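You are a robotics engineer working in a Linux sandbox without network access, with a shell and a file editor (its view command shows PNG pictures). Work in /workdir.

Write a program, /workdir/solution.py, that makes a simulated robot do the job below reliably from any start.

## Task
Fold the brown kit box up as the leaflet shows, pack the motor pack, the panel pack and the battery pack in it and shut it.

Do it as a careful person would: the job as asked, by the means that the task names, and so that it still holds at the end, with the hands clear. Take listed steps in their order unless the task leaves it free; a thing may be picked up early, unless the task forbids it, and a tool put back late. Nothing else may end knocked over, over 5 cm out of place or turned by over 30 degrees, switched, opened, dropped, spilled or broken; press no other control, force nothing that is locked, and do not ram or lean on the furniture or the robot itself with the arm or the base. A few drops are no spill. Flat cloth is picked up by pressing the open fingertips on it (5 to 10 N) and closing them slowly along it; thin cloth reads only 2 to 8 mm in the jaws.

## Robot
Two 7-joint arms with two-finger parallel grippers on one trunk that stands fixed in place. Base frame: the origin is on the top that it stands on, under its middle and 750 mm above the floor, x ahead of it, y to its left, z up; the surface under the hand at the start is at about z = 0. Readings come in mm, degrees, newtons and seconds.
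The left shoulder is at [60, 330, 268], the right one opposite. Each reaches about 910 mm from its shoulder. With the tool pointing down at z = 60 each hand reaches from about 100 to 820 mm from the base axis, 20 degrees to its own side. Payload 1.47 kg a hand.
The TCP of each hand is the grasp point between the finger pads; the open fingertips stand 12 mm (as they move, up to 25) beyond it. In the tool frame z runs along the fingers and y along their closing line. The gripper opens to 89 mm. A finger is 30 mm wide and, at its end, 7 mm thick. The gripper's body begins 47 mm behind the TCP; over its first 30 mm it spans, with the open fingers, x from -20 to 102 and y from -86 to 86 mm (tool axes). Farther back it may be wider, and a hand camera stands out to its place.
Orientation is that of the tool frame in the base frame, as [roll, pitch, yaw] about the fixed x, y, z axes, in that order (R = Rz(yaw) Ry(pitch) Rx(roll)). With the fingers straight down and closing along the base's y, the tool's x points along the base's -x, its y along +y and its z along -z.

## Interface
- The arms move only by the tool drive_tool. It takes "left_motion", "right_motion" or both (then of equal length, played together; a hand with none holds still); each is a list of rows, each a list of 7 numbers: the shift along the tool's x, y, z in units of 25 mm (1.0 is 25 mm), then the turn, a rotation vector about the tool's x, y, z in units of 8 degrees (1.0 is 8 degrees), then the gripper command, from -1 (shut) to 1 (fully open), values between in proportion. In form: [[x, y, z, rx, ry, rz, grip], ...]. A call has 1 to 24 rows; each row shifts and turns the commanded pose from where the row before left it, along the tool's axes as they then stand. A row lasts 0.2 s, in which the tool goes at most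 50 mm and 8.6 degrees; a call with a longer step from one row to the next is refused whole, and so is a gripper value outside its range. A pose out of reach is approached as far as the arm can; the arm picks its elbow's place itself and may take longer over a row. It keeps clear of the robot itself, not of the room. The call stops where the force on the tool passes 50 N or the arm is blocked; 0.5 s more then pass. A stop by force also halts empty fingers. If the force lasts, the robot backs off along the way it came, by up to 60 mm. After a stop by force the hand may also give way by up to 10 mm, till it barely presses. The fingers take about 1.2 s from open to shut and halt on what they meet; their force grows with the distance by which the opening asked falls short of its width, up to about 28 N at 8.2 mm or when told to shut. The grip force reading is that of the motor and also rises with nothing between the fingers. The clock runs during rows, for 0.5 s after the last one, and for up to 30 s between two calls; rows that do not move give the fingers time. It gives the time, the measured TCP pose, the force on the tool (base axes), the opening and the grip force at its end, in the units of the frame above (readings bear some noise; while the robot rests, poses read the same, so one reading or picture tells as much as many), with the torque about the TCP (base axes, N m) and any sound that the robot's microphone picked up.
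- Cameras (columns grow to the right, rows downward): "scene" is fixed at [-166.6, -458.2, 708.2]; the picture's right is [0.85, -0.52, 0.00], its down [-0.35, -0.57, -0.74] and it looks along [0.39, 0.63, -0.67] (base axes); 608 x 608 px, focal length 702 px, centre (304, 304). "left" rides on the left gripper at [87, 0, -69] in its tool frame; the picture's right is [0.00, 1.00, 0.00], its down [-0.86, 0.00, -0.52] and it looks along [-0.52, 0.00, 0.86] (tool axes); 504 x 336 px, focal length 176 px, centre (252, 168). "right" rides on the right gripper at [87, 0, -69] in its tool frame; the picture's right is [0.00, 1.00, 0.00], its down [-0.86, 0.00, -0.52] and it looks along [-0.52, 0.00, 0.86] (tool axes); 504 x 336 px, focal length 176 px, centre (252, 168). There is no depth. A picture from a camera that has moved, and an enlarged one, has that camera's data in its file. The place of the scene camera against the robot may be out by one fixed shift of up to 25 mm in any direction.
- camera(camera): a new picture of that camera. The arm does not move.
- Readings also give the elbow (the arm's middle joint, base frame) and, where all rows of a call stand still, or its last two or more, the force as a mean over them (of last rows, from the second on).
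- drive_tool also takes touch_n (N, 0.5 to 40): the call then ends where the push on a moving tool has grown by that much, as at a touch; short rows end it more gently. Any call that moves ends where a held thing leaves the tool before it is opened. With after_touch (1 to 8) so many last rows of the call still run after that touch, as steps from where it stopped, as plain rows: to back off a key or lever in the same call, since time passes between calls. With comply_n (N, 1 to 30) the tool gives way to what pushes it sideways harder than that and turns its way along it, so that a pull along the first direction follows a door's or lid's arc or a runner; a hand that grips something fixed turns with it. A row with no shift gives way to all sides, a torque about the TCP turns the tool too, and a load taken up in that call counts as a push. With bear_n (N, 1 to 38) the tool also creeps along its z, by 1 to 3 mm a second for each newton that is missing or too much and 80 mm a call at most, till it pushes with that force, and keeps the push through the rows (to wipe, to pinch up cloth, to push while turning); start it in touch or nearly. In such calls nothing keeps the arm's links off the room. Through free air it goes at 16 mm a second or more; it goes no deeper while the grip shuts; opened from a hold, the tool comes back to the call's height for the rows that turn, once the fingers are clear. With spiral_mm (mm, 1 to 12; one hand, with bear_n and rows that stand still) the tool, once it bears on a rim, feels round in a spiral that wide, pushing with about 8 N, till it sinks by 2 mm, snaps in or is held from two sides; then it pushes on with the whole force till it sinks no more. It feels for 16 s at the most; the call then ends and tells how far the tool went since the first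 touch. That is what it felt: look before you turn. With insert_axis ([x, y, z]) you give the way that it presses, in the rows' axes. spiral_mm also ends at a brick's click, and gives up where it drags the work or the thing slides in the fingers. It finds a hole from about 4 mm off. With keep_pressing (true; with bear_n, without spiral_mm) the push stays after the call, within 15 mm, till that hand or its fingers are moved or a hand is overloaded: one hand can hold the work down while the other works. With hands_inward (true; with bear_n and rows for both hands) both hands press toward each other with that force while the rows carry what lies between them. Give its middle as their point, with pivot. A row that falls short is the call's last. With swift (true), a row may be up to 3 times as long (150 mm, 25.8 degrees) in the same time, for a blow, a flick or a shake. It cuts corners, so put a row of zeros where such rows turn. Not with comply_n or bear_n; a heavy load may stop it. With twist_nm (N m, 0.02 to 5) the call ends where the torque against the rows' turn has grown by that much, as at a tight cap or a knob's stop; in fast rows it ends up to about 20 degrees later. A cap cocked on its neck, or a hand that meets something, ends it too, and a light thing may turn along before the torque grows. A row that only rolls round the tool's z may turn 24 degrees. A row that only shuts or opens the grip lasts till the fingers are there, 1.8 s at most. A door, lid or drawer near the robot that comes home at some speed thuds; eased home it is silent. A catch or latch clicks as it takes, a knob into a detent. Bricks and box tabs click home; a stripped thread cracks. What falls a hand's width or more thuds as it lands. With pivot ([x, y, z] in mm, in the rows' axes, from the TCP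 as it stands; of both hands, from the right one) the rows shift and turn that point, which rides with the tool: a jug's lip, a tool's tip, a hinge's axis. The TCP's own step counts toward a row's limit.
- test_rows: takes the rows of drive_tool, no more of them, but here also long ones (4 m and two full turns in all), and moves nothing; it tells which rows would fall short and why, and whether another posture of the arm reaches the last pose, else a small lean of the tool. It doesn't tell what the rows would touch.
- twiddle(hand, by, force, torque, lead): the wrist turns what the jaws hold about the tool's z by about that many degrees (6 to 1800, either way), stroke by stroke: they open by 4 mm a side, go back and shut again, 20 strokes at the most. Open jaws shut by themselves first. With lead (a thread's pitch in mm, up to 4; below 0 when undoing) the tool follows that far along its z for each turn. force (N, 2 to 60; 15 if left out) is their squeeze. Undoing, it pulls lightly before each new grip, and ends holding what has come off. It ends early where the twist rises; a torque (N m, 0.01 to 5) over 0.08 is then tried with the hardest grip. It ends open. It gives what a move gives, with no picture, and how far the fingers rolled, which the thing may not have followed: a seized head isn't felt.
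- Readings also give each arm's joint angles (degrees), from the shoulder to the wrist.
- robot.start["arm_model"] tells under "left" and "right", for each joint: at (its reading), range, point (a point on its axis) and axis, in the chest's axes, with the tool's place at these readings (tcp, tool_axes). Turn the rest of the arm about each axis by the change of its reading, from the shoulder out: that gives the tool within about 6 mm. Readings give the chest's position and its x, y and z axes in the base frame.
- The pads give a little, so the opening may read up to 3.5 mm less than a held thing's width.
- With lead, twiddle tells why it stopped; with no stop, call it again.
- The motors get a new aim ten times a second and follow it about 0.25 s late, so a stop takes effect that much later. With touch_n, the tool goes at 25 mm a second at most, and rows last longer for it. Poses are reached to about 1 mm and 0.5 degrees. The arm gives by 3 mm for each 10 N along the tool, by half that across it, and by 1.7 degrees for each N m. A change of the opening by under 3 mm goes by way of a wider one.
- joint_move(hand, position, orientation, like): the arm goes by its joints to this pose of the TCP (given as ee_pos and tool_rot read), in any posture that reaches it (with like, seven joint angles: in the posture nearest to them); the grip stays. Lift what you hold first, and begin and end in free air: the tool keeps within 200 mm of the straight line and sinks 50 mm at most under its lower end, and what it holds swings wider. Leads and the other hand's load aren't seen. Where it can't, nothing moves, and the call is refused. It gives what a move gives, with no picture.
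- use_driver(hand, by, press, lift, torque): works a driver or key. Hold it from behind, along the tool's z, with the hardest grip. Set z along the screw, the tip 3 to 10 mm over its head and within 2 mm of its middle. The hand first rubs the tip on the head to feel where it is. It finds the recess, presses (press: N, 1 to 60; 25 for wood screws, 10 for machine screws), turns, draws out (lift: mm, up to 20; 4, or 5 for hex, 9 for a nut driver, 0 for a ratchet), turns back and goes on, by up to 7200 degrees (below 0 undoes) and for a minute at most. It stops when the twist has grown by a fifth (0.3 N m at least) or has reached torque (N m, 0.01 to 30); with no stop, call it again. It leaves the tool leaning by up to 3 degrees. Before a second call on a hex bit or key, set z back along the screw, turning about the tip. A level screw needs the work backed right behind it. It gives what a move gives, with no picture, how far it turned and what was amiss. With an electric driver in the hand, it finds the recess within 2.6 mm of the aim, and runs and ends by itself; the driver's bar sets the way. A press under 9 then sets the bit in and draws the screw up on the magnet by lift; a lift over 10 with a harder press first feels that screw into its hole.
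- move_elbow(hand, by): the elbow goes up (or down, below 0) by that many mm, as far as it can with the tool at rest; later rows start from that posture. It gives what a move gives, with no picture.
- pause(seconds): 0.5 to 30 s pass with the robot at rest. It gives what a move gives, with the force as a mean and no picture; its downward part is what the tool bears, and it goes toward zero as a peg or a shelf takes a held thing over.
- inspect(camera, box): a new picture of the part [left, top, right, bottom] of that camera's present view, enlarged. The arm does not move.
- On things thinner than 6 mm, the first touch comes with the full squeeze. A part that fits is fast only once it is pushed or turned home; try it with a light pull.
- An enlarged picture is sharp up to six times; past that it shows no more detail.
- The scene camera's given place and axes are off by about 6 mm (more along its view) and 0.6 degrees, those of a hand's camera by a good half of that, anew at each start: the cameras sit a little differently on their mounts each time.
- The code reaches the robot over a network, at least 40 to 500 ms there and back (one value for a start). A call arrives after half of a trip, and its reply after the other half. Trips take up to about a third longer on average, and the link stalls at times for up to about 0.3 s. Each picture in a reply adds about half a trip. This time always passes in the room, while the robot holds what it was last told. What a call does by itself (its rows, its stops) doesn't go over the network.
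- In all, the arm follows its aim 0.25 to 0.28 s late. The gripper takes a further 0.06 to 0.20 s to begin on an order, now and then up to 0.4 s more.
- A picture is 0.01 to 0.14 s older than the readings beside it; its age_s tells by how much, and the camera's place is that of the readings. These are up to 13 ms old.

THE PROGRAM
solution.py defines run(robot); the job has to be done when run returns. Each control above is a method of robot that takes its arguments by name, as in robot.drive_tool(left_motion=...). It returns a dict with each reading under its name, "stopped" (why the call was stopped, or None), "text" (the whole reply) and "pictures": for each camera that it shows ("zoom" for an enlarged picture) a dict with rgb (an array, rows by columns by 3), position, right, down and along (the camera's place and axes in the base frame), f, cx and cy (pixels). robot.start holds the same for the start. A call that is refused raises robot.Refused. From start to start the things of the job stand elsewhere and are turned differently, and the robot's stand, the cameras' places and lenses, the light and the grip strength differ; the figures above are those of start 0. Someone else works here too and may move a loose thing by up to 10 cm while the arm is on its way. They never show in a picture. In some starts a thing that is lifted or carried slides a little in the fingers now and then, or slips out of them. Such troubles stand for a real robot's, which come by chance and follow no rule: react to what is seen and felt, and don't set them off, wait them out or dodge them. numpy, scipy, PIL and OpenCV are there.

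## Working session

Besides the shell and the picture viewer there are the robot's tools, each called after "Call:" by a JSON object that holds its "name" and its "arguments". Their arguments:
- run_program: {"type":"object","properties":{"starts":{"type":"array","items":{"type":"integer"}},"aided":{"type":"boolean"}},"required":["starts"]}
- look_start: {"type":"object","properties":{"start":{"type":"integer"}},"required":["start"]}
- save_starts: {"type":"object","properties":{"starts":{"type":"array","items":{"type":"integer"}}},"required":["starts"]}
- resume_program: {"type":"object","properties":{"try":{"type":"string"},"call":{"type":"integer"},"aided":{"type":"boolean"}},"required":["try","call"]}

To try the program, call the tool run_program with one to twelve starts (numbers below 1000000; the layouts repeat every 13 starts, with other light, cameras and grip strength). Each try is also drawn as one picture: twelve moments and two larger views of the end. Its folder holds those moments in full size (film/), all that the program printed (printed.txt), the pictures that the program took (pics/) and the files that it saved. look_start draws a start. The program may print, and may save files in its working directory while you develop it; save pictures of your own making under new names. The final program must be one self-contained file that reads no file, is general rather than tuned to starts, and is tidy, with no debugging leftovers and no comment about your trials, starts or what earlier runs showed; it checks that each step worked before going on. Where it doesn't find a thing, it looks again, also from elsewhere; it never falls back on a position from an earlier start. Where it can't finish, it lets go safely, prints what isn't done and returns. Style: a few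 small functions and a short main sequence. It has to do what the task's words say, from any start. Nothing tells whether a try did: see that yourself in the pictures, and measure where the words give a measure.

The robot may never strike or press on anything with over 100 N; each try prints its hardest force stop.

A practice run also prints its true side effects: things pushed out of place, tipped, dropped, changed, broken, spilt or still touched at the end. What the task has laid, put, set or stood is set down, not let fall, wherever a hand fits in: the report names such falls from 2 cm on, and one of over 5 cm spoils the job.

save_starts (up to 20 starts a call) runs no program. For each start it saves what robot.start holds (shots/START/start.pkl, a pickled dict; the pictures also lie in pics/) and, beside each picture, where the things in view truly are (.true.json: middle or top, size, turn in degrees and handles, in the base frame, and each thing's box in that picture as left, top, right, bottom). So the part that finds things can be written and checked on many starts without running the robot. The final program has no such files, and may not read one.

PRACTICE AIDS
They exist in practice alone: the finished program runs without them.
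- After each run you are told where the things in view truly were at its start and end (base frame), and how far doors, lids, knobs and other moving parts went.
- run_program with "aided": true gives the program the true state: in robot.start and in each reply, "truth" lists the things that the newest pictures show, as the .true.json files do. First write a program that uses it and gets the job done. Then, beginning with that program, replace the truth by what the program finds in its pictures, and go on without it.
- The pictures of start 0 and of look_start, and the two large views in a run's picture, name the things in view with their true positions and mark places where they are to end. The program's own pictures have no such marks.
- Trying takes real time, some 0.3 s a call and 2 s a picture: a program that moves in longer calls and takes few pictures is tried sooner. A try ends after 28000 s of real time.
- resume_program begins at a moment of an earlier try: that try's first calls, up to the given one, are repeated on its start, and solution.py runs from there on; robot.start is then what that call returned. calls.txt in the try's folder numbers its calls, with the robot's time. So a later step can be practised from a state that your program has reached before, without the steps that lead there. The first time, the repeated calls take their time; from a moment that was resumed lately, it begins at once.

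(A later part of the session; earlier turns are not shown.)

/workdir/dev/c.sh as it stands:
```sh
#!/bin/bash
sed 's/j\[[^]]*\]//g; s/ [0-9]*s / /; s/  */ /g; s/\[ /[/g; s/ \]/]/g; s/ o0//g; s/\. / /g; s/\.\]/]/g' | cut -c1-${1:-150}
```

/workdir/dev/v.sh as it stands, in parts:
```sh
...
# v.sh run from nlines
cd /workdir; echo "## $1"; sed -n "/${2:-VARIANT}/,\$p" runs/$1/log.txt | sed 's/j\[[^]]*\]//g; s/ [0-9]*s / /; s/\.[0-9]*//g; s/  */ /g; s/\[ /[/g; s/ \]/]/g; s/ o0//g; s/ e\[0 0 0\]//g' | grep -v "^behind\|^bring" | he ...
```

```bash
cd /workdir; for s in 0 10 12; do echo "#### $s"; sed -n '/==== near_side/,$p' runs/085_start$s/log.txt | sed 's/  */ /g' | cut -c1-230 | head -48; done
```

```text
#### 0
==== near_side done, calls 139
state 205s fbe=-10 ffe=-10 fs=75 nbe=-14 nfe=-14 ns=76 box[0 1 2] -0
bring [1. 1.1 0. ] -0.0042229506317710275
 see look True err[-0.4 -0.7] 0.0 moved [-0.4 0.5] 
pinched 218s N[96.5 34.2 37.6] e[0. 0. 0.] F[ 0 0 -1] o3 j[ 28 -15 8 171 6 24 122] fs=90 box[-1 1 2] -0
beside 230s F[-120.3 85.2 31.4] e[0. 0. 0.] F[-1 0 0] o0 j[ 88 27 -2 124 -70 8 118] nbe=0 box[0 1 2] -0
ear in 233s F[-81.4 36.7 43.2] e[-20.3 7.9 7. ] F[-27 10 9] o0 j[ 40 26 34 138 -44 -3 74] bw=-15 ffe=0 fs=94 lid=12 nbe=31 ns=116 box[ 26 -26 7] 12 t3
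ear out 236s F[-71.8 83.6 91.6] e[0. 0. 0.] F[0 0 0] o0 bw=-4 ffe=-6 fs=90 lid=0 nbe=14 ns=80 box[ 2 -1 4] 1 t2
beside 242s F[-110.5 -95.8 37.3] e[0. 0. 0.] F[-1 -1 0] o0 j[ 69 18 25 130 -22 57 20] nfe=10 box[ 2 -1 4] 1 t2
ear in 246s F[-70.1 -51.2 36.9] e[0. 0. 0.] F[1 1 0] o0 j[ 54 14 26 137 -1 31 -12] nfe=152 ns=75 box[1 0 4] -0 t2
ear out 248s F[ -78. -101.6 92. ] e[0. 0. 0.] F[1 1 1] o0 nfe=81 box[1 0 3] -0 t2
 see look_round True err[ 0.2 -0.9] 0.2 moved [-1.4 -1.1] ns=74/75 nfe=81/81 nbe=14/14
AGAIN near_ears
state 258s fbe=-10 ffe=-6 fs=75 nbe=14 nfe=81 ns=75 box[0 1 3] -0 t1
bring [2.8 1.8 0. ] -0.22452630784712824
 see look True err[-0.3 -0.1] 0.1 moved [-0.6 0.9] 
pinched 271s N[95.4 35.1 38.7] e[0. 0. 0.] F[0 0 0] o3 j[ 26 -16 11 171 8 25 121] fs=90 box[-1 1 2] -0
beside 281s F[-120.4 85.7 31.8] e[-0.5 -0.1 0.6] F[0 1 2] o0 j[ 82 27 5 123 -73 11 119] ns=82 box[-1 0 2] -0
ear in 285s F[-60.2 27.5 35.1] e[0. 0. 0.] F[0 0 1] o0 j[ 39 26 32 138 -48 -3 77] nbe=149 ns=75 box[-1 0 2] -0
ear out 287s F[-74.4 84.1 93.5] e[0. 0. 0.] F[0 0 1] o0 nbe=76 ns=60 box[-1 0 2] -0
 see look_round True err[-0. -1.4] -0.2 moved [-1.7 -1.2] ns=60/60 nfe=81/80 nbe=75/76
==== near_ears done, calls 179
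state 297s fbe=-10 ffe=-7 fs=75 nbe=76 nfe=80 ns=60 box[0 1 2] 0
bring [-52.8 7.1 0. ] -1.8485325426970007
 see look True err[-0.5 -0.7] -0.3 moved [-0.5 0.7] 
pinched 306s F[95.7 1.4 39.1] e[0. 0. 0.] F[ 0 -1 0] o3 j[ 60 26 6 116 -5 38 -22] fs=90 box[-1 1 2] 0
carried 309s F[95.6 1.8 39.4] e[0. 0. 0.] F[0 0 0] o3 j[ 64 24 8 120 -5 37 -15] box[-1 2 2] 0
 see look_round True err[-0.4 -1.5] -0.1 moved [-1.4 0.5] 
bring [ 1.4 -0.5 0. ] 0.09940577992571775
 ! 190 right hand out of reach, approached as far as the arm can: row 5 (row 5: the arm would meet the other arm; short by 10.0 mm and 1.0 degrees)
TROUBLE far_ears a pose was out of reach
at 318s N[167.9 182.4 342. ] e[0.2 0. 0. ] F[0 0 0] o89 j[ 45 -56 -24 135 -20 98 28] F[-90.1 -8. 232.9] e[0. 0. 0.] F[-1 -1 0] o59 j[ 69 -1 24 117 0 62 3] fs=75 box[0 2 2] 0
 see look_round True err[-0.3 -1.6] -0.1 moved [ 0.1 -0.1] fs=76/75 ns=62/60 ffe=-8/-7 fbe=-10/-10
AGAIN far_ears
state 321s fbe=-10 ffe=-7 fs=75 nbe=76 nfe=80 ns=60 box[0 2 2] 0
bring [ 1.3 -0.4 0. ] 0.06949718942715322
 ! 195 right hand out of reach, approached as far as the arm can: row 5 (row 5: the arm would meet the other arm; short by 10.0 mm and 1.0 degrees)
TROUBLE far_ears a pose was out of reach
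at 325s N[167.9 182.5 342. ] e[0.2 0.1 0. ] F[-1 0 0] o89 j[ 45 -56 -24 135 -20 98 28] F[-88. -5.2 231.4] e[0. 0. 0.] F[-1 0 -1] o60 j[ 66 0 27 117 0 62 4] box[0 2 2] 0
 see look_round True err[-0.4 -1.4] -0.1 moved [-0.1 0.3] fs=76/75 ns=61/60 ffe=-8/-7 fbe=-10/-10
AGAIN far_ears
state 327s fbe=-10 ffe=-7 fs=75 nbe=76 nfe=80 ns=60 box[0 1 2] 0
bring [ 1.4 -0.6 0. ] 0.06057899078354012
 ! 200 right hand out of reach, approached as far as the arm can: row 5 (row 5: the arm would meet the other arm; short by 10.0 mm and 1.0 degrees)
TROUBLE far_ears a pose was out of reach
at 331s N[168. 182.2 342. ] e[0.2 0.1 0. ] F[0 0 0] o89 j[ 45 -56 -24 135 -20 98 28] F[-88.8 -4.6 231.2] e[0. 0. 0.] F[0 0 0] o59 j[ 67 0 26 117 0 62 4] box[0 1 2] 0
 see look_round True err[-0.5 -1.5] -0.1 moved [-0.1 -0.1] fs=76/75 ns=61/60 ffe=-8/-7 fbe=-10/-10
AGAIN far_ears
#### 10
==== near_side done, calls 138
state 195s fbe=-11 ffe=-11 fs=75 nbe=-10 nfe=-10 ns=74 box[-1 0 2] 0
bring [0.1 0.8 0. ] 0.6075913205390293
 see look True err[-0.2 0.7] 0.3 moved [-1.2 0.5] 
pinched 208s N[96.8 36. 36.8] e[0. 0. 0.] F[0 0 0] o3 j[ 28 -15 8 171 5 24 123] fs=90 box[ 0 -1 2] 0
beside 218s F[-121.2 87.4 31.1] e[-1.2 1.5 -0.1] F[-1 0 6] o0 j[ 78 27 9 123 -75 12 119] nbe=-4 ns=82 box[ 1 -1 2] 0
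ear in 222s F[-80.2 39.9 44.4] e[-19.1 11. 8.2] F[-21 14 14] o0 j[ 38 28 36 136 -50 -3 77] bw=-11 fs=93 lid=8 nbe=18 ns=125 box[ 25 -28 6] 12 t2
ear out 224s F[-73.5 83.3 91.4] e[0. 0. 0.] F[0 0 0] o0 bw=-3 fs=90 lid=0 nbe=2 ns=75 box[ 3 -3 4] 0 t2
beside 230s F[-111. -95.3 38.2] e[0. 0. 0.] F[-1 0 -1] o0 j[ 61 19 33 129 -25 58 22] nfe=10 ns=82 box[ 2 -3 3] 0 t2
ear in 233s F[-69.5 -49.2 36.9] e[0. 0. 0.] F[ 1 -1 0] o0 j[ 45 16 35 137 -5 31 -10] nfe=154 ns=73 box[ 2 -2 3] 0 t1
ear out 236s F[ -78. -101.9 91.5] e[0. 0. 0.] F[0 1 0] o0 nfe=79 ns=68 box[ 2 -2 3] 0 t1
 see look_round True err[ 1.9 -1.2] 0.1 moved [ 1. -2.9] ns=68/68 nfe=80/79 nbe=3/2
AGAIN near_ears
state 245s fbe=-11 ffe=-11 fs=75 nfe=79 ns=68 box[-2 1 2] 0
bring [0.2 3.1 0. ] 0.8775199440451331
 see look True err[0.4 1.1] -0.1 moved [-1.5 2.3] 
pinched 258s N[95.4 33.1 37.3] e[0. 0. 0.] F[ 0 -1 0] o3 j[ 25 -16 11 171 8 24 122] fs=90 box[-1 -1 2] -0
beside 268s F[-120.7 86. 31.4] e[0. 0. 0.] F[-1 1 1] o0 j[ 75 27 13 123 -77 13 121] nbe=4 ns=77 box[ 0 -2 2] -0
ear in 272s F[-61. 28.8 35.9] e[0. 0. 0.] F[0 0 0] o0 j[ 36 28 35 137 -52 -2 78] nbe=147 ns=71 box[ 0 -2 2] -0
ear out 274s F[-75.1 84.3 91.5] e[0. 0. 0.] F[0 0 0] o0 nbe=76 ns=58 box[-1 -2 2] -0
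 see look_round True err[ 1.7 -0.8] 0.2 moved [ 0.2 -2.8] ns=58/58 nfe=80/78 nbe=74/76
==== near_ears done, calls 178
state 285s fbe=-11 ffe=-11 fs=75 nbe=76 nfe=78 ns=58 box[-2 1 2] 0
bring [-56.3 9.4 0. ] 2.792091313588031
 see look True err[0.4 0.7] 0.4 moved [-1.2 1.4] 
pinched 292s F[96. -1.4 37.6] e[0. 0. 0.] F[0 0 0] o3 j[ 54 27 12 116 -9 38 -21] fs=90 box[ 0 -1 2] 0
carried 295s F[94.7 -1.3 37.9] e[-1.3 0.1 0.3] F[0 1 3] o3 j[ 59 24 13 121 -9 36 -12] box[-2 0 2] -0
 see look_round True err[ 0.3 -0.1] 0.1 moved [-1.7 -0.2] 
bring [1.7 0.2 0. ] -0.091294986326659
 ! 189 left hand out of reach, approached as far as the arm can: row 5 (row 5: the arm would meet the other arm; short by 8.0 mm and 1.0 degrees)
TROUBLE far_ears a pose was out of reach
at 302s N[165.6 179.5 342.1] e[0.1 0.1 0.2] F[ 0 1 -1] o89 j[ 46 -57 -24 136 -20 98 30] F[-90. -3.8 234.5] e[0. 0. 0.] F[0 1 0] o60 j[ 61 0 32 116 0 63 4] fs=75 box[0 0 2] 0
 see look_round True err[ 0.3 -0.1] 0.1 moved [0. 0.] fs=76/75 ns=60/58 ffe=-11/-11 fbe=-11/-11
AGAIN far_ears
state 304s fbe=-11 ffe=-11 fs=75 nbe=76 nfe=78 ns=58 box[0 0 2] 0
bring [1.7 0.1 0. ] -0.08609888794518383
 ! 194 left hand out of reach, approached as far as the arm can: row 5 (row 5: the arm would meet the other arm; short by 11.0 mm and 2.0 degrees)
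TROUBLE far_ears a pose was out of reach
at 308s N[165.5 179.5 342.1] e[0.1 0.1 0.2] F[-1 0 0] o89 j[ 46 -57 -24 136 -20 98 30] F[-88.3 -7.6 229.5] e[0. 0. 0.] F[0 0 0] o60 j[ 59 -1 34 118 0 62 3] box[0 0 2] 0
 see look_round True err[ 0.2 -0. ] 0.1 moved [-0.1 0.1] fs=75/75 ns=60/58 ffe=-11/-11 fbe=-11/-11
AGAIN far_ears
state 310s fbe=-11 ffe=-11 fs=75 nbe=76 nfe=78 ns=58 box[0 0 2] 0
bring [1.8 0. 0. ] -0.10745331146819126
 ! 199 left hand out of reach, approached as far as the arm can: row 5 (row 5: the arm would meet the other arm; short by 11.0 mm and 2.0 degrees)
TROUBLE far_ears a pose was out of reach
at 313s N[165.5 179.5 342.1] e[0.1 0.1 0.2] F[-1 0 0] o89 j[ 46 -57 -24 136 -20 98 29] F[-86.5 -4.2 231.4] e[0. 0. 0.] F[-1 0 -1] o59 j[ 59 0 34 117 0 62 3] box[0 0 2] 0
 see look_round True err[-0.2 -0.4] 0.1 moved [-0.4 -0.4] fs=74/75 ns=61/58 ffe=-11/-11 fbe=-13/-11
AGAIN far_ears
#### 12
==== near_side done, calls 171
state 249s fbe=-8 ffe=-8 fs=74 nbe=-11 nfe=-11 ns=75 box[0 0 2] 0
bring [ 1.5 -2.8 0. ] -0.569297075486844
 see look True err[0.5 0.5] -0.5 moved [0.1 0.8] 
pinched 262s N[97.7 36.1 39.4] e[0. 0. 0.] F[-1 0 1] o3 j[ 27 -16 7 171 5 25 121] fs=90 box[1 0 2] -1
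beside 274s F[-124.1 83.5 29.3] e[-4.1 -2.3 -1.9] F[-3 -3 8] o0 j[ 95 27 -8 124 -63 6 113] nbe=-16 ns=82 box[1 1 2] -1
ear in 277s F[-81.3 36.9 42.1] e[-20.2 8. 5.9] F[-23 13 14] o0 j[ 40 27 35 137 -42 -4 70] bw=-10 ffe=3 fs=93 lid=8 nbe=15 ns=126 box[ 25 -25 6] 11 t2
ear out 280s F[-73.8 83.8 89.8] e[0. 0. 0.] F[0 0 1] o0 bw=-2 ffe=-3 fs=90 lid=1 nbe=2 ns=75 box[ 3 -1 3] 0 t1
beside 286s F[-110. -93.2 34.9] e[0. 0. 0.] F[-2 -1 0] o0 j[ 70 19 23 128 -22 57 19] nfe=12 ns=82 box[ 3 -1 3] 0 t1
ear in 290s F[-70.7 -50.8 37.7] e[0. 0. 0.] F[-1 1 1] o0 j[ 55 14 25 137 0 31 -13] nbe=6 nfe=154 ns=78 box[ 2 -1 3] 0 t1
ear out 292s F[ -78.1 -103.7 92. ] e[0. 0. 0.] F[ 0 -1 -1] o0 nfe=80 box[ 2 -1 2] 0 t1
 see look_round True err[-0.2 -1.8] -0.3 moved [-0.6 -2.3] ns=76/75 nfe=80/80 nbe=4/2
AGAIN near_ears
state 301s fbe=-8 ffe=-3 fs=74 nfe=80 ns=75 box[0 2 2] 0
bring [ 2. -1.3 0. ] -0.7030445778480896
 see look True err[0.6 0.8] -0.5 moved [0.7 2.6] 
pinched 314s N[98.7 34.1 38.7] e[0. 0. 0.] F[0 1 0] o3 j[ 23 -16 12 171 8 25 121] fs=90 box[ 2 -1 2] 0
beside 325s F[-119.3 87.6 31.3] e[0.6 1.7 0.1] F[-1 -2 5] o0 j[ 85 28 2 122 -70 9 116] nbe=-3 ns=84 box[ 2 -1 2] 0
ear in 330s F[-59.3 30.9 35.2] e[0. 0. 0.] F[0 1 0] o0 j[ 39 28 34 136 -45 -2 74] nbe=148 ns=71 box[ 1 -1 2] 0
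ear out 332s F[-76.6 84.1 94.2] e[0. 0. 0.] F[0 0 0] o0 nbe=79 ns=60 box[ 1 -1 2] 0
 see look_round True err[ 0.3 -1.3] -0.5 moved [ 1.7 -2.2] ns=60/60 nfe=80/79 nbe=78/79
==== near_ears done, calls 211
state 342s fbe=-8 ffe=-4 fs=74 nbe=79 nfe=79 ns=60 box[0 1 2] 0
bring [-58.2 3.8 0. ] -2.5463860823211633
 see look True err[ 0.1 -1. ] -0.8 moved [-0.2 0.3] 
pinched 350s F[95.2 -1.2 36.6] e[0. 0. 0.] F[0 0 0] o3 j[ 61 27 5 115 -4 38 -24] fs=90 box[-1 1 2] 1
carried 352s F[95.2 -1.2 36.4] e[0. 0. 0.] F[-1 0 1] o3 j[ 66 24 6 121 -4 36 -16] box[-1 1 2] 0
 see look_round True err[-0.1 -1.5] 0.2 moved [-2.1 -0.5] 
bring [2.1 0.5 0. ] -0.21358360732531878
 ! 222 right hand out of reach, approached as far as the arm can: row 5 (row 5: the arm would meet the other arm; short by 14.0 mm and 2.0 degrees)
TROUBLE far_ears a pose was out of reach
at 360s N[169.5 181.8 340.6] e[-0.1 -0.2 -0.2] F[ 0 0 -1] o89 j[ 44 -56 -24 136 -20 98 28] F[-85.3 -6.2 230.2] e[0. 0. 0.] F[0 0 0] o60 j[ 71 -1 22 118 0 61 2] fs=74 box[0 2 2] -0
 see look_round True err[-0.1 -1.6] 0.2 moved [-0. -0.1] fs=75/74 ns=61/60 ffe=-5/-4 fbe=-8/-8
AGAIN far_ears
state 362s fbe=-8 ffe=-4 fs=74 nbe=79 nfe=79 ns=60 box[0 2 2] -0
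bring [2.1 0.6 0. ] -0.22664380240755122
 ! 227 right hand out of reach, approached as far as the arm can: row 5 (row 5: the arm would meet the other arm; short by 9.0 mm and 1.0 degrees)
TROUBLE far_ears a pose was out of reach
at 366s N[169.6 181.8 340.6] e[-0. -0.3 -0.2] F[ 0 1 -1] o89 j[ 44 -56 -24 136 -20 98 28] F[-87.5 -6.5 231.9] e[0. 0. 0.] F[-1 0 0] o60 j[ 68 -1 24 117 0 62 3] box[0 2 2] -0
 see look_round True err[ 0.1 -1.4] 0.2 moved [0.2 0.2] fs=75/74 ns=62/60 ffe=-5/-4 fbe=-8/-8
AGAIN far_ears
state 368s fbe=-8 ffe=-4 fs=74 nbe=79 nfe=79 ns=60 box[0 1 2] -0
bring [1.9 0.4 0. ] -0.24269367123241636
 ! 232 right hand out of reach, approached as far as the arm can: row 5 (row 5: the arm would meet the other arm; short by 12.0 mm and 2.0 degrees)
TROUBLE far_ears a pose was out of reach
at 371s N[169.4 181.6 340.6] e[-0.1 -0.2 -0.2] F[ 0 0 -1] o89 j[ 44 -56 -24 136 -20 98 28] F[-91.2 -8.4 231.6] e[0. 0. 0.] F[ 0 -1 0] o60 j[ 69 -1 24 118 0 61 3] box[0 1 2] -0
 see look_round True err[-0.1 -1.4] 0.2 moved [-0.2 -0. ] fs=75/74 ns=62/60 ffe=-5/-4 fbe=-8/-8
AGAIN far_ears
```

```bash
cd /workdir; ls runs/*/pics 2>/dev/null | grep -i zoom | head -5; ls /tmp/*.png | head -50; ls start0/pics
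```

```text
001_zoom.png
009_zoom.png
010_zoom.png
019_zoom.json
019_zoom.png
/tmp/a.png
/tmp/all.png
/tmp/ends.png
/tmp/inbox.png
/tmp/leaf.png
/tmp/m.png
/tmp/m2.png
/tmp/maps.png
/tmp/o.png
000_left.json
000_left.png
000_right.json
000_right.png
000_scene.json
000_scene.png
```

View /tmp/leaf.png

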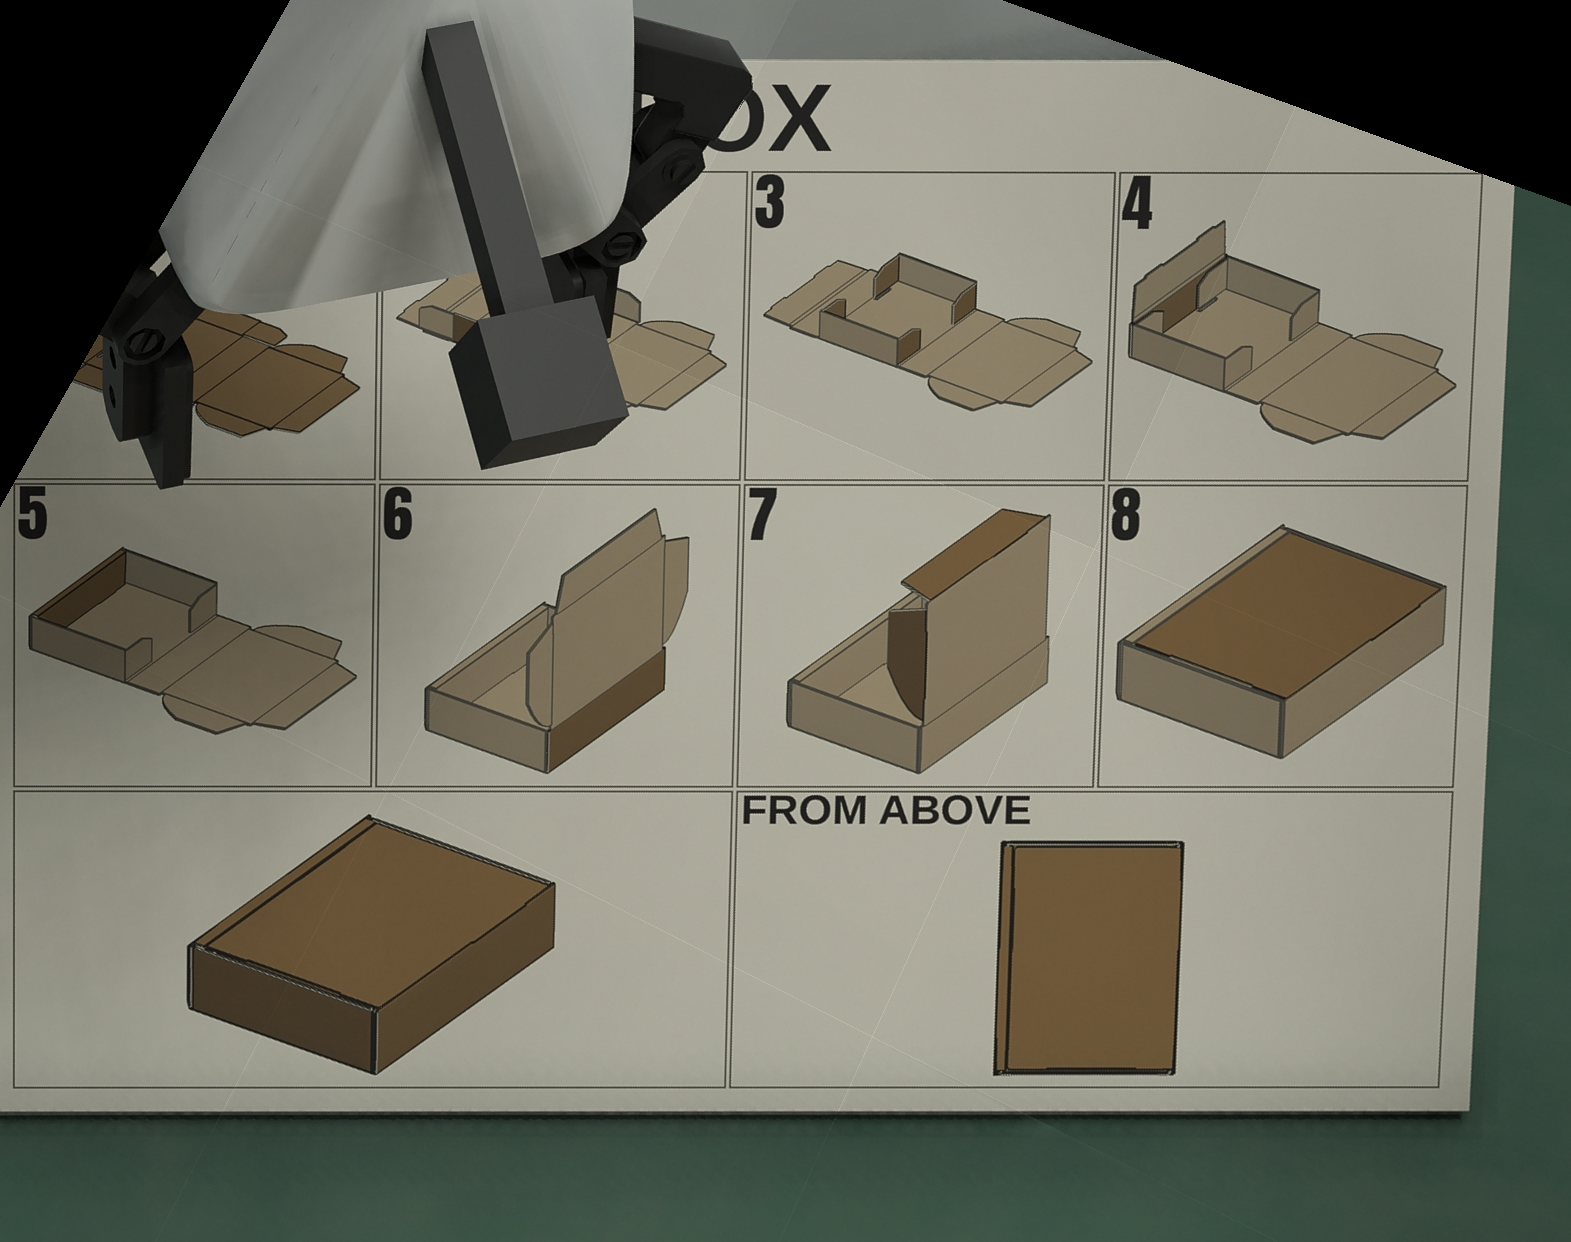

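```bash
cd /workdir; sed -n '/^def far_side/,/^def front_wall/p' dev/old/v080/tray.py; sed -n '/^def back_ears/,$p' dev/old/v080/tray.py; sed -n '/^def back_wall/,/^def slope/p' dev/old/v080/lid.py; sed -n '/^def fold_ear/,$p' dev/old/v080/base.py; sed -n '/^def carry/,/^def bring/p' dev/old/v080/tray.py; grep -n "FLAT," dev/old/v080/tray.py
```

```text
def far_side(rig):
    """N holds the floor down; F folds the far side up and turns its front ear in."""
    yaw = wrap(rig.frame.yaw) * rig.frame.mirror
    point, axes, _ = bench(rig, (44, 112, 120), tool(-X, -6, -10, min(yaw, 0)))
    travel(rig, 'F', bench(rig, (250, 0, 180), tool(Y), 45))
    rig.swing('N', bench(rig, (330, 330, 330), tool(-Y)), [0, -20, 0, 120, 0, 70, -90])
    rig.move(N=[bench(rig, (220, 170, 226), tool(-X, spin=45)), (point, axes, 0)])
    hold(rig, 'N', (*(point + axes[:, 2] * tip_length(0))[:2], 3), axes, against=-X)
    if rig.angle['far side'] < 55:
        Panel(rig, 'F', 'far side', vec(96.3, -10, 1.5), X, 48.7, Y).fold()
        check_side(rig, 'far')
    fold_ear(rig, 'F', 1, -1, lambda a: tool(Y, 8), [at_tip(vec(139, -110, 14), tool(Y, 8), 0)])
    let_go(rig, 'N', 120)
    rig.move(F=[bench(rig, (250, 0, 180), tool(Y), 45)])
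    rig.move(N=[bench(rig, (220, 170, 226), tool(-X, spin=45)), bench(rig, (330, 330, 330), tool(-Y))])


def near_side(rig):
    """The same for the near side."""
    make_room(rig)
    hold(rig, 'N', (55, 5, 3), tool(X, 10, spin=20), against=X)
    travel(rig, 'F', at_tip(vec(-30, -150, 130), tool(Y), 45))
    rig.move(F=[at_tip(vec(-90, -40, 120), tool(Y), 45)])
    if rig.angle['near side'] < 55:
        Panel(rig, 'F', 'near side', vec(-96.3, -5, 1.5), -X, 48.7, Y).fold()
        check_side(rig, 'near')
    fold_ear(rig, 'F', -1, -1, lambda a: tool(Y, np.interp(a, [60, 110], [-12, 6]), np.interp(a, [25, 45, 65, 80], [20, 10, 2, 0])),
             [at_tip(vec(*p), tool(Y, -12, 20), 0) for p in ((-130, -75, 45), (-122, -78, 14), (-114, -100, 14))])
    let_go(rig, 'N')


def front_wall(rig):
def back_ears(rig):
    """Each hand turns one back ear in while the other keeps the box in place."""
    hold(rig, 'F', (-50, -25, 3), tool(Y, 0, -5), 15)
    fold_ear(rig, 'N', 1, 1, lambda a: tool(-Y), z=16)
    squeeze_ear(rig, 'N', 1, tool(-Y))
    pinch(rig, 'N', (96.3, 38, 14), tool(-Y), 34)
    let_go(rig, 'F', 110)
    fold_ear(rig, 'F', -1, 1, lambda a: tool(Y, 0, np.interp(a, [30, 80], [-12, 0])), z=16)
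    squeeze_ear(rig, 'F', -1, tool(Y, 0, -8))
    unpinch(rig, 'N', 34, 90)
def back_wall(rig):
    """Lifts the lid by its flap till the back wall stands against the ears, and lets it spring back."""
    def at(angle):
        grip = about(at_tip(vec(58, 252.6, 14), tool(X, 12), 0), vec(0, 252.6, 1.5), X, max(0, angle - 54))
        return shifted(grip, 180.9 * (slope(angle) - Y) + Z * np.clip(angle - first, 0, 8))
    first = int(max(0, rig.angle['back wall'] + 0.73 * rig.angle['lid']))
    if first > 24:
        return
    hold(rig, 'F', (-40, -25, 3), tool(X, 0, -5), 15)
    pinch(rig, 'N', vec(58, 71.7, 14) + 180.9 * slope(first), tool(X, 12), 70, 60)
    rig.move(step=20, N=[at(a) for a in [*range(first + 5, 96, 5), *[96] * 8]])
    st(rig, 'lifted', 'NF')
    rig.move(N=[at(a) for a in range(92, 35, -8)])
    unpinch(rig, 'N', 50, 60)
    st(rig, 'let go', 'N')
    let_go(rig, 'F')


def behind_lid(angle):
    """N's shut fingers behind the lid's free edge."""
    down = np.interp(angle, [30, 45, 90], [9, 12, 34])
    return at_tip(lid_point(angle, 132.7) - Z * down, tool(X, np.interp(angle, [50, 80], [12, 4])), 0, -Y, 7)


def on_lid(angle, r=50):
    """N's shut fingers on the lid, at r from its crease."""
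    lean = min(22, angle - 90, max(0, 178 - angle))
    deep = np.interp(angle, [150, 165], [0, 1.5])
    return at_tip(lid_point(angle, r, 1.5 - deep), tool(X, 6, lean), 0, -Y, 7)


def on_flap(angle, flap, r):
    """F's shut fingers on the flap, at r from its crease."""
    point = lid_point(angle, 132.7, 0) + r * slope(angle + flap) + 1.5 * slope(angle + flap - 90)
    return at_tip(point - 5 * X, tool(-X, 0, -23), 0, Y, 7)


def swing_lid(rig):
    """N swings the lid over till its wings are in the box. F, leaning clear of the flap, stops the box sliding."""
    brace = poke(vec(48, -73, 26), -Y, tool(-X, 20, -45))
    hover(rig, 'F', shifted(brace, -10 * Y), 70)
    rig.move(F=[shifted(brace, -10 * Y), brace])
    st(rig, 'braced', 'F', 1)
    if rig.angle['lid'] < 30:
        first = int(np.clip(rig.angle['back wall'] - 6, 15, 30))
        approach(rig, 'N', shifted(behind_lid(first), Y * 20), 70)
        st(rig, 'behind', 'N', 1)
        rig.move(step=15, N=[behind_lid(a) for a in [*range(first, 90, 6), 90]])
        st(rig, 'upright')
        rig.move(step=15, N=[on_lid(a, np.interp(a, [90, 114], [98, 50])) for a in range(96, 145, 4)])
    else:                        # a creased lid gives way before the back wall does, unless it is pushed low down
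        approach(rig, 'N', at_tip(vec(50, 200, 57), tool(X, 12), 0), 150)
        st(rig, 'behind', 'N', 1)
        rig.move(step=8, N=[on_lid(140, 15)])
        st(rig, 'wall up')
        rig.move(step=6, N=[on_lid(144)])
    rig.angle.update({'back wall': 51, 'lid': 42})
    st(rig, 'over', 'NF', 1)
    rig.move(F=[shifted(brace, -18 * Y), shifted(on_flap(154, 30, 23), vec(0, -45, 8))])
    st(rig, 'F gone', 'NF', 1)


def tuck_flap(rig):
    """F turns the flap in behind the front wall while N lowers the lid. F slides toward the
    crease as it pushes: that lifts the lid against N, whose friction keeps the box in place."""
    rig.move(step=10, N=[on_lid(149), on_lid(154)])
    rig.move(F=[up(on_flap(154, 25, 33), 6)])
    st(rig, '154', 'NF', 1)
    for angle, flap, r in ((154, 55, 32), (154, 80, 28), (155, 106, 23), (160, 108, 23), (164, 105, 23), (167, 99, 23)):
        rig.move(step=6, N=[on_lid(angle)], F=[on_flap(angle, flap, r)])
        st(rig, f'{angle} {flap}')
    rig.move(step=15, F=[shifted(rig.goal('F'), vec(0, y, z)) for y, z in ((-12, 4), (-45, 35))])
    st(rig, 'F off')


def shut_lid(rig):
    """Swings the lid over, tucks its flap in and presses it home."""
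    swing_lid(rig)
    tuck_flap(rig)
    rig.move(step=3, N=[on_lid(172), on_lid(178)])
    st(rig, '177', 'N')
    let_go(rig, 'N')
def fold_ear(rig, hand, side, end, axes, start=None, z=14):
    """Sweeps an ear round till it lies along its side wall; axes gives the tool's axes at an angle."""
    def at(angle, off=0):
        along, normal = vec(-side * sin(angle), end * cos(angle), 0), vec(side * cos(angle), end * sin(angle), 0)
        return poke(vec(side * 98, end * 68.2, z) + along * np.interp(angle, [20, 60], [30, 38]) + normal * (1.5 + off),
                    normal, axes(angle))
    start = start or [at(0, 18)]
    approach(rig, hand, start[0], 55)
    rig.move(step=10, **{hand: [*start, at(0)]})
    st(rig, 'beside', hand, 1)
    rig.move(**{hand: [at(a) for a in [*range(10, 61, 10), *range(72, 150, 12), 152, 152]]})
    st(rig, 'ear in', hand, 1)
    rig.move(**{hand: [*[at(a) for a in range(135, 55, -15)], up(at(60), 55)]})
    st(rig, 'ear out', hand)
def carry(rig, to):
    """Slides the box by a wall; toward the packs' board its front is lifted on the way."""
    hand, tilt = 'F', 6 * (to == LID)
    if rig.angle['near side'] < 45:
        pinch(rig, hand, (96.3, 0, 14), tool(Y), 60)
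    elif rig.angle['back wall'] > 18:
        pinch(rig, hand, (20, -68, 32), tool(X), 36, layers=3)
    else:
        hand = 'N'
        make_room(rig)
        pinch(rig, hand, (96.3, 38, 14), tool(-Y), 34)
    here, new = rig.goal(hand), spot(rig, *to)
    raised = about(here, BACK, X, -tilt)
    rig.move(step=15, **{hand: [raised, rig.frame.into(new.out(raised)), rig.frame.into(new.out(here))]})
    rig.frame, rig.angle['floor'] = new, tilt / 4
    st(rig, 'carried', hand, 1)
    unpinch(rig, hand, 36, 90)


def bring(rig, place):
6:FLAT, TRAY, EARS, LID, PACKING = (108, 146, 0), (188, 148, 7), (185, 58, 0), (162, -20, 0), (186, 56, -2)
```

```bash
cd /workdir; cat dev/lay2.py; for r in 082_start0 082_start10 082_start12 082_start7 084_start0 084_start10 084_start11; do echo "## $r"; grep -E '^(beside|ear in|ear out|AGAIN|====)' runs/$r/log.txt | dev/c.sh 140 | head -24; done
```

```text
import json,glob,numpy as np,cv2,sys
src=open('/workdir/dev/old/v080/solution.py').read(); G={}; exec(src,G)
def layouts():
    out=[]
    for s in range(13):
        T={}
        for f in glob.glob(f'/workdir/shots/{s}/pics/*.true.json'):
            d=json.load(open(f)); d=d if isinstance(d,list) else d.get('things',d)
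            for t in d: T[t['name']]=t
        b=T['brown kit box']; m=1 if np.cos(np.radians(b['yaw']))>0 else -1
        P={}
        for n in('box leaflet','pack board','brown kit box'):
            if n not in T: continue
            t=T[n]; c=t['centre']; a=np.radians(t['yaw']); w,h=t['size'][0]/2,t['size'][1]/2
            P[n]=np.array([(c[0]+u*np.cos(a)-v*np.sin(a),m*(c[1]+u*np.sin(a)+v*np.cos(a))) for u,v in((-w,-h),(w,-h),(w,h),(-w,h))])
        out.append(P)
    return out
if __name__=='__main__':
    k=1.05; im=np.full((1150,900,3),255,np.uint8); px=lambda p:np.int32(np.c_[160+p[:,0]*k,520-p[:,1]*k])
    for x in range(-100,700,100): cv2.polylines(im,[px(np.array([(x,-600),(x,500)]))],0,(225,)*3); cv2.putText(im,str(x),tuple(px(np.array([(x,480)]))[0].tolist()),0,.45,(0,0,0))
    for y in range(-600,501,100): cv2.polylines(im,[px(np.array([(-150,y),(700,y)]))],0,(225,)*3); cv2.putText(im,str(y),tuple(px(np.array([(-148,y)]))[0].tolist()),0,.45,(0,0,0))
    for s,P in enumerate(layouts()):
        for n,c in(('box leaflet',(60,60,60)),('pack board',(0,140,255))):
            if n in P:
                cv2.polylines(im,[px(P[n])],1,c,1,cv2.LINE_AA)
                q=P[n][np.argmin(P[n][:,0])] if 'leaf' in n else P[n][np.argmax(P[n][:,1])]
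                cv2.putText(im,str(s),tuple(px(q[None])[0].tolist()),0,.55,(255,0,0),2)
    for x,y,r in((0,0,50),(60,330,63),(60,-330,63)): cv2.circle(im,tuple(px(np.array([(x,y)]))[0].tolist()),int(r*k),(0,0,0),2)
    for place,c in((G['TRAY'],(0,160,0)),(G['EARS'],(0,0,220))):
        A=dict.fromkeys(G['PANELS'],0.0); A.update({'far side':74,'near side':74})
        for f in G['faces'](G['Frame'](*place),A)[::2]: cv2.polylines(im,[px(f)],1,c,1,cv2.LINE_AA)
    cv2.imwrite('/tmp/m.png',im)
## 082_start0
==== survey done, calls 62
==== far_side done, calls 94
==== near_side done, calls 135
beside F[-111.3 -95.9 37.3] e[0 0 0] F[-1 1 -1] nfe=12 ns=83 box[0 1 2] -0
ear in F[-70.1 -50.2 36.8] e[0 0 0] F[0 -1 1] nfe=147 ns=74 box[-1 2 2] -0
ear out F[-78.9 -101.1 92.5] e[0 0 0] F[0 0 0] nfe=76 box[0 1 2] -0
beside F[-120.7 87.1 31.7] e[0 0 0] F[-1 0 0] nbe=0 ns=78 box[0 1 2] -0
AGAIN near_ears
AGAIN near_ears
beside F[-121.9 84.5 32.5] e[0 0 0] F[0 0 0] box[0 0 2] 0
AGAIN near_ears
beside F[-120.1 87.3 32.8] e[0 0 0] F[1 0 -1] box[-2 1 2] 0
AGAIN near_ears
## 082_start10
==== survey done, calls 49
==== far_side done, calls 99
==== near_side done, calls 138
beside F[-112.1 -96.8 36.7] e[0 0 0] F[-1 -1 1] nfe=10 ns=81 box[1 0 2] -0
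ear in F[-68.9 -50.4 36.4] e[0 0 0] F[0 0 0] nfe=146 ns=73 box[0 1 2] -1
ear out F[-79 -101.2 92.8] e[0 0 0] F[0 0 -1] nfe=75 box[0 0 2] -0
beside F[-119.9 86.3 32.8] e[0 0 0] F[-1 1 0] nbe=-0 ns=78 box[1 0 2] -0
AGAIN near_ears
AGAIN near_ears
AGAIN near_ears
AGAIN near_ears
## 082_start12
==== survey done, calls 92
==== far_side done, calls 124
==== near_side done, calls 162
beside F[-108.6 -94 36.8] e[0 0 0] F[-1 -1 0] nfe=16 ns=84 box[1 0 2] -0
ear in F[-71.5 -50.6 36.3] e[0 0 0] F[1 0 0] nfe=150 ns=71 box[0 1 2] -0
ear out F[-76 -102.6 93.9] e[0 0 0] F[0 -1 0] nfe=76 ns=67 box[1 0 2] -0
beside F[-119.7 86.2 30.9] e[0 0 0] F[0 0 0] nbe=-0 ns=78 box[1 0 2] -0
AGAIN near_ears
AGAIN near_ears
AGAIN near_ears
AGAIN near_ears
## 082_start7
==== survey done, calls 50
==== far_side done, calls 78
==== near_side done, calls 118
beside F[-111.3 -96.1 35.9] e[0 0 0] F[0 0 -1] nfe=14 ns=83 box[-1 -2 2] -0
ear in F[-69.3 -49.6 38.4] e[0 0 0] F[0 -1 0] nfe=147 ns=74 box[-1 -1 2] -0
ear out F[-77.8 -101.8 93] e[0 0 0] F[0 0 1] nfe=75 ns=68 box[-1 -1 2] -0
beside F[-119.3 87.9 32.2] e[0 0 0] F[-1 0 1] nbe=3 ns=79 box[-1 -1 2] -0
AGAIN near_ears
beside F[-120.2 86.4 31.9] e[0 0 0] F[-1 0 0] box[0 -2 2] 0
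AGAIN near_ears
AGAIN near_ears
beside F[-120.9 88.2 32.1] e[0 0 0] F[0 0 1] box[-1 -1 2] 0
AGAIN near_ears
## 084_start0
==== survey done, calls 62
==== far_side done, calls 94
==== near_side done, calls 135
beside F[-111.7 -95.8 36.1] e[0 0 0] F[-1 -1 1] nfe=10 ns=82 box[1 0 2] -0
ear in F[-70.3 -49.8 37.7] e[0 0 0] F[0 0 0] nfe=148 ns=72 box[0 1 2] -0
ear out F[-77.9 -102.3 92] e[0 0 0] F[0 -1 0] nfe=76 ns=68 box[0 1 2] -0
beside F[-121.3 85.9 31.1] e[-1.4 0.1 -0.1] F[0 1 2] nbe=-2 ns=77 box[1 1 2] -0
ear in F[-61.8 28.7 36.3] e[-0.7 -0.1 0.1] F[0 -2 1] nbe=151 ns=74 box[0 0 2] -0
ear out F[-72.7 84 92.7] e[0 0 0] F[0 0 0] nbe=78 ns=61 box[0 0 2] -0
==== near_ears done, calls 157
beside N[113.5 98.5 36.9] e[0 0 0] F[1 1 0] fbe=13 fs=83 box[3 2 2] 0
ear in N[75.7 50.1 39.9] e[0 0 0] F[-1 0 0] fbe=148 fs=69 box[3 2 2] 0
ear out N[76.6 102.9 92.5] e[0 0 0] F[0 -1 -1] fbe=76 box[3 2 2] 0
beside N[119.6 -101.2 41.4] e[8.9 -3 4.6] F[14 -1 10] ffe=-2 fs=32 box[-13 0 2] -10
ear in N[76.7 -51.7 40] e[0.5 -1.3 0.8] F[0 -4 1] box[-73 26 2] 1
ear out N[76.8 -104 91.4] e[0 0 0] F[0 0 0] ffe=-6 fs=53 box[-72 29 2] -9
AGAIN far_ears
beside N[111.8 -98.6 37.2] e[0 0 0] F[1 -1 0] ffe=15 fs=80 box[1 3 2] 0
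ear in N[75.5 -50.2 38.9] e[0 0 0] F[0 0 1] ffe=144 fs=71 box[1 3 2] 0
AGAIN far_ears
==== far_ears done, calls 241
==== front_wall done, calls 276
==== roll_wall done, calls 317
==== firm_ears done, calls 357
## 084_start10
==== survey done, calls 63
==== far_side done, calls 95
==== near_side done, calls 133
beside F[-112 -95.5 35] e[0 0 0] F[-1 0 -1] nfe=8 ns=81 box[2 -1 2] -0
ear in F[-69.1 -50.2 38.7] e[0 0 0] F[0 0 0] nfe=148 ns=72 box[1 0 2] -0
ear out F[-78.6 -104.3 88.9] e[0 0 0] F[0 -2 0] nfe=76 ns=69 box[2 -1 2] -0
beside F[-120.8 85.8 31.6] e[0 0 0] F[-1 1 0] nbe=-2 ns=76 box[2 -1 2] -0
ear in F[-61.2 28.7 36.5] e[0 0 0] F[0 1 0] nbe=151 ns=74 box[2 -1 2] -0
ear out F[-73.9 84.4 91.4] e[0 0 0] F[0 -1 0] nbe=77 ns=59 box[2 -1 2] -0
==== near_ears done, calls 155
beside N[110.7 97.2 37.3] e[0.1 -1 0.5] F[2 2 0] fbe=14 fs=82 box[-1 1 2] 0
ear in N[75 50.4 40.4] e[0 0 0] F[0 0 0] fbe=148 fs=69 box[-1 1 2] 0
ear out N[78.2 103.9 92.8] e[0 0 0] F[1 -1 0] fbe=76 box[-1 1 2] 0
beside N[117.7 -100.5 37.3] e[7.1 -2.3 0.5] F[10 -1 5] ffe=-2 fs=26 box[-15 3 2] -11
ear in N[76.1 -50.9 36.8] e[0 0 0] F[0 0 0] ffe=-5 fs=51 box[-70 30 2] -8
ear out N[77.2 -103.6 93.2] e[0 0 0] F[0 0 0] box[-70 30 2] -8
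AGAIN far_ears
beside N[111.3 -97.1 35.8] e[0 0 0] F[0 -1 0] ffe=12 fs=80 box[-1 1 2] 0
ear in N[77.2 -50.1 40.2] e[0 0 0] F[0 0 1] ffe=150 fs=66 box[-1 1 2] 0
AGAIN far_ears
==== far_ears done, calls 242
==== front_wall done, calls 276
==== roll_wall done, calls 321
==== firm_ears done, calls 361
## 084_start11
==== survey done, calls 48
==== far_side done, calls 78
==== near_side done, calls 116
beside F[-112 -95.3 35.9] e[0 0 0] F[-1 -1 -1] nfe=11 ns=82 box[0 -1 2] 0
ear in F[-69 -50.1 37.1] e[0 0 0] F[0 -1 0] nfe=148 ns=73 box[0 0 2] 0
ear out F[-79.2 -101.4 92] e[0 0 0] F[0 -1 0] nfe=76 box[0 0 2] 0
beside F[-120.6 87.4 32.7] e[0 0 0] F[-1 1 1] nbe=0 ns=78 box[0 0 2] 0
ear in F[-60.4 28.6 36.7] e[0 0 0] F[0 1 1] nbe=148 ns=73 box[0 -1 2] 0
ear out F[-73.4 84.6 91.5] e[0 0 0] F[0 0 0] nbe=76 ns=59 box[0 -1 2] 0
==== near_ears done, calls 138
beside N[111.9 97.5 36.8] e[0 0 0] F[1 0 0] fbe=13 fs=84 box[1 2 2] 0
ear in N[75.4 50.6 39.4] e[0 0 0] F[0 1 0] fbe=148 fs=69 box[1 2 2] 0
ear out N[77.2 103.8 91.5] e[0 0 0] F[0 0 1] fbe=76 box[1 2 2] 0
beside N[118 -101.1 40.5] e[7.4 -2.9 3.7] F[12 -1 8] ffe=-2 fs=31 box[-15 1 2] -9
ear in N[75.8 -52.3 38.8] e[-0.4 -1.9 -0.4] F[1 -2 2] fs=28 box[-73 28 2] 1
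ear out N[75.2 -103.3 91.2] e[0 0 0] F[0 0 0] ffe=-5 fs=52 box[-71 30 2] -10
AGAIN far_ears
beside N[116.5 -100.8 39.2] e[5.9 -2.6 2.4] F[10 -1 6] ffe=-2 fs=29 box[-14 3 2] -12
ear in N[74.7 -51.4 38.4] e[-1.5 -1.1 -0.8] F[1 0 2] fs=26 box[-69 30 2] -6
AGAIN far_ears
AGAIN far_ears
beside N[119.8 -100 41.5] e[9.1 -1.8 4.7] F[11 -2 8] fs=33 box[-13 2 2] -11
ear in N[76.9 -49 39] e[0 0 0] F[1 -1 1] ffe=-2 fs=27 box[-67 30 2] -5
AGAIN far_ears
```

```bash
cd /workdir; python3 dev/lay2.py; sed -n '/^def fold_ear/,$p' dev/old/v085/base.py | head -12; sed -n '/==== near_ears/,/==== front_wall/p' runs/084_start0/log.txt | sed 's/  */ /g' | cut -c1-210 | head -40
```

```text
def fold_ear(rig, hand, side, end, axes):
    """Sweeps an ear round till it lies along its side wall; axes gives the tool's axes at an angle."""
    def at(angle):
        along, normal = vec(-side * sin(angle), end * cos(angle), 0), vec(side * cos(angle), end * sin(angle), 0)
        return poke(vec(side * 98, end * 68.2, 14) + along * np.interp(angle, [20, 60], [30, 38]) + normal * 1.5, normal, axes(angle))
    start = [poke(vec(side * x, end * y, z), side * X, axes(0)) for x, y, z in ((134, 72, 45), (117, 78, 14), (107, 100, 14))]
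    approach(rig, hand, start[0], 55)
    rig.move(step=10, **{hand: [*start, at(0)]})
    st(rig, 'beside', hand, 1)
    rig.move(**{hand: [at(a) for a in [*range(10, 61, 10), *range(72, 150, 12), 152, 152]]})
    st(rig, 'ear in', hand, 1)
    rig.move(**{hand: [*[at(a) for a in range(135, 55, -15)], up(at(60), 55)]})
==== near_ears done, calls 157
state 255s fbe=-9 ffe=-9 fs=75 nbe=78 nfe=75 ns=61 box[0 1 2] -0
bring [-55.6 6.5 0. ] -2.1426129118046617
 see look True err[-0.5 -0.8] 0.0 moved [-0.2 0.6] 
pinched 264s F[96. -0.1 38.2] e[0. 0. 0.] F[0 0 0] o3 j[ 66 26 0 116 0 38 -26] fs=90 box[0 1 2] -0
carried 266s F[95.5 -0.7 38.8] e[0. 0. 0.] F[ 0 -1 0] o3 j[ 70 23 1 121 -1 36 -18] box[-1 0 2] 0
 see look_round True err[-2.4 -2. ] -0.4 moved [-3.5 -0.9] 
bring [3.4 1. 0. ] 0.39423579173907797
 see look True err[-2.6 -2.5] -0.4 BIGERR moved [-0.2 -0.5] 
hold 284s F[-50.1 -17. 28.1] e[-0.2 3.7 7.2] F[ 1 -2 15] o0 j[ 77 17 11 136 -8 23 5] fs=75 box[3 2 2] 0
beside 292s N[113.5 98.5 36.9] e[0. 0. 0.] F[1 1 0] o0 j[ 76 -49 -72 172 -56 57 -30] fbe=13 fs=83 box[3 2 2] 0
ear in 296s N[75.7 50.1 39.9] e[0. 0. 0.] F[-1 0 0] o0 j[ 86 -46 -67 174 -49 52 -20] fbe=148 fs=69 box[3 2 2] 0
ear out 298s N[ 76.6 102.9 92.5] e[0. 0. 0.] F[ 0 -1 -1] o0 fbe=76 box[3 2 2] 0
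beside 303s N[ 119.6 -101.2 41.4] e[ 8.9 -3. 4.6] F[14 -1 10] o0 j[145 -19 -95 151 -20 34 -23] ffe=-2 fs=32 box[-13 0 2] -10
ear in 307s N[ 76.7 -51.7 40. ] e[ 0.5 -1.3 0.8] F[ 0 -4 1] o0 j[118 -25 -72 163 -29 35 -17] box[-73 26 2] 1
ear out 309s N[ 76.8 -104. 91.4] e[0. 0. 0.] F[0 0 0] o0 ffe=-6 fs=53 box[-72 29 2] -9
 see look_round True err[-0.5 -0.4] 0.0 moved [-72.1 28.7] fs=54/53 ffe=-5/-6 fbe=75/75
AGAIN far_ears
state 318s fbe=75 ffe=-6 fs=53 nbe=77 nfe=74 ns=61 box[1 0 2] -0
bring [ 79. -15.6 0. ] 8.97671545087897
 see look True err[0. 0.2] -0.0 moved [0.5 0.5] 
pinched 327s F[95.7 0.4 41. ] e[-0.6 0.4 2.6] F[-1 0 5] o3 j[ 67 23 13 122 -8 36 5] fs=89 box[-1 3 2] 0
carried 330s F[96.2 0.3 41.1] e[-0.1 0.3 2.7] F[-1 0 6] o3 j[ 60 24 12 120 -7 37 -14] box[-1 2 2] 0
 see look_round True err[-1.4 -1.5] -0.2 moved [-3.4 0.5] 
bring [ 3.4 -0.5 0. ] 0.24071501198099554
 see look True err[-1.3 -1.4] -0.3 moved [0.1 0.1] 
hold 346s F[-49. -17.5 28.2] e[0.4 3.3 7.1] F[ 0 -1 14] o0 j[ 64 18 23 135 -18 24 12] fs=70 box[1 2 2] 0
beside 355s N[111.8 -98.6 37.2] e[0. 0. 0.] F[ 1 -1 0] o0 j[144 -22 -95 152 -26 35 -18] ffe=15 fs=80 box[1 3 2] 0
ear in 358s N[ 75.5 -50.2 38.9] e[0. 0. 0.] F[0 0 1] o0 j[119 -27 -75 163 -33 37 -14] ffe=144 fs=71 box[1 3 2] 0
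 ! 215 left hand out of reach, approached as far as the arm can: row 8 (row 8: the arm would meet the other arm; short by 11.0 mm and 0.0 degrees)
TROUBLE far_ears a pose was out of reach
at 361s N[ 78.2 -103.8 80.2] e[0. 0. 0.] F[-1 0 0] o0 j[127 -27 -72 153 -24 44 -12] F[-49. -17.4 28.2] e[0.4 3.4 7.1] F[ 1 -1 13] o0 j[ 64 18 23 135 -18 24 12] ffe=74 box[1 3 2] 0
 see look_round True err[-0.7 -1.6] -0.5 moved [-1.4 1.8] fs=69/69 ffe=77/74 fbe=74/75
AGAIN far_ears
state 378s fbe=75 ffe=74 fs=69 nbe=77 nfe=74 ns=61 box[1 2 2] 1
bring [ 4.8 -2.4 0. ] 0.5238067181214774
 see look True err[-0.3 -1.3] -0.6 moved [0.4 0.3] 
hold 389s F[-49.2 -16.7 28.1] e[-0.1 3.1 6. ] F[-1 0 13] o0 j[ 61 19 26 134 -20 24 14] box[0 1 2] 1
 see look_round True err[-0.6 -1.3] -0.6 moved [-0.3 0.1] fs=68/69 ffe=77/74 fbe=75/75
==== far_ears done, calls 241
```

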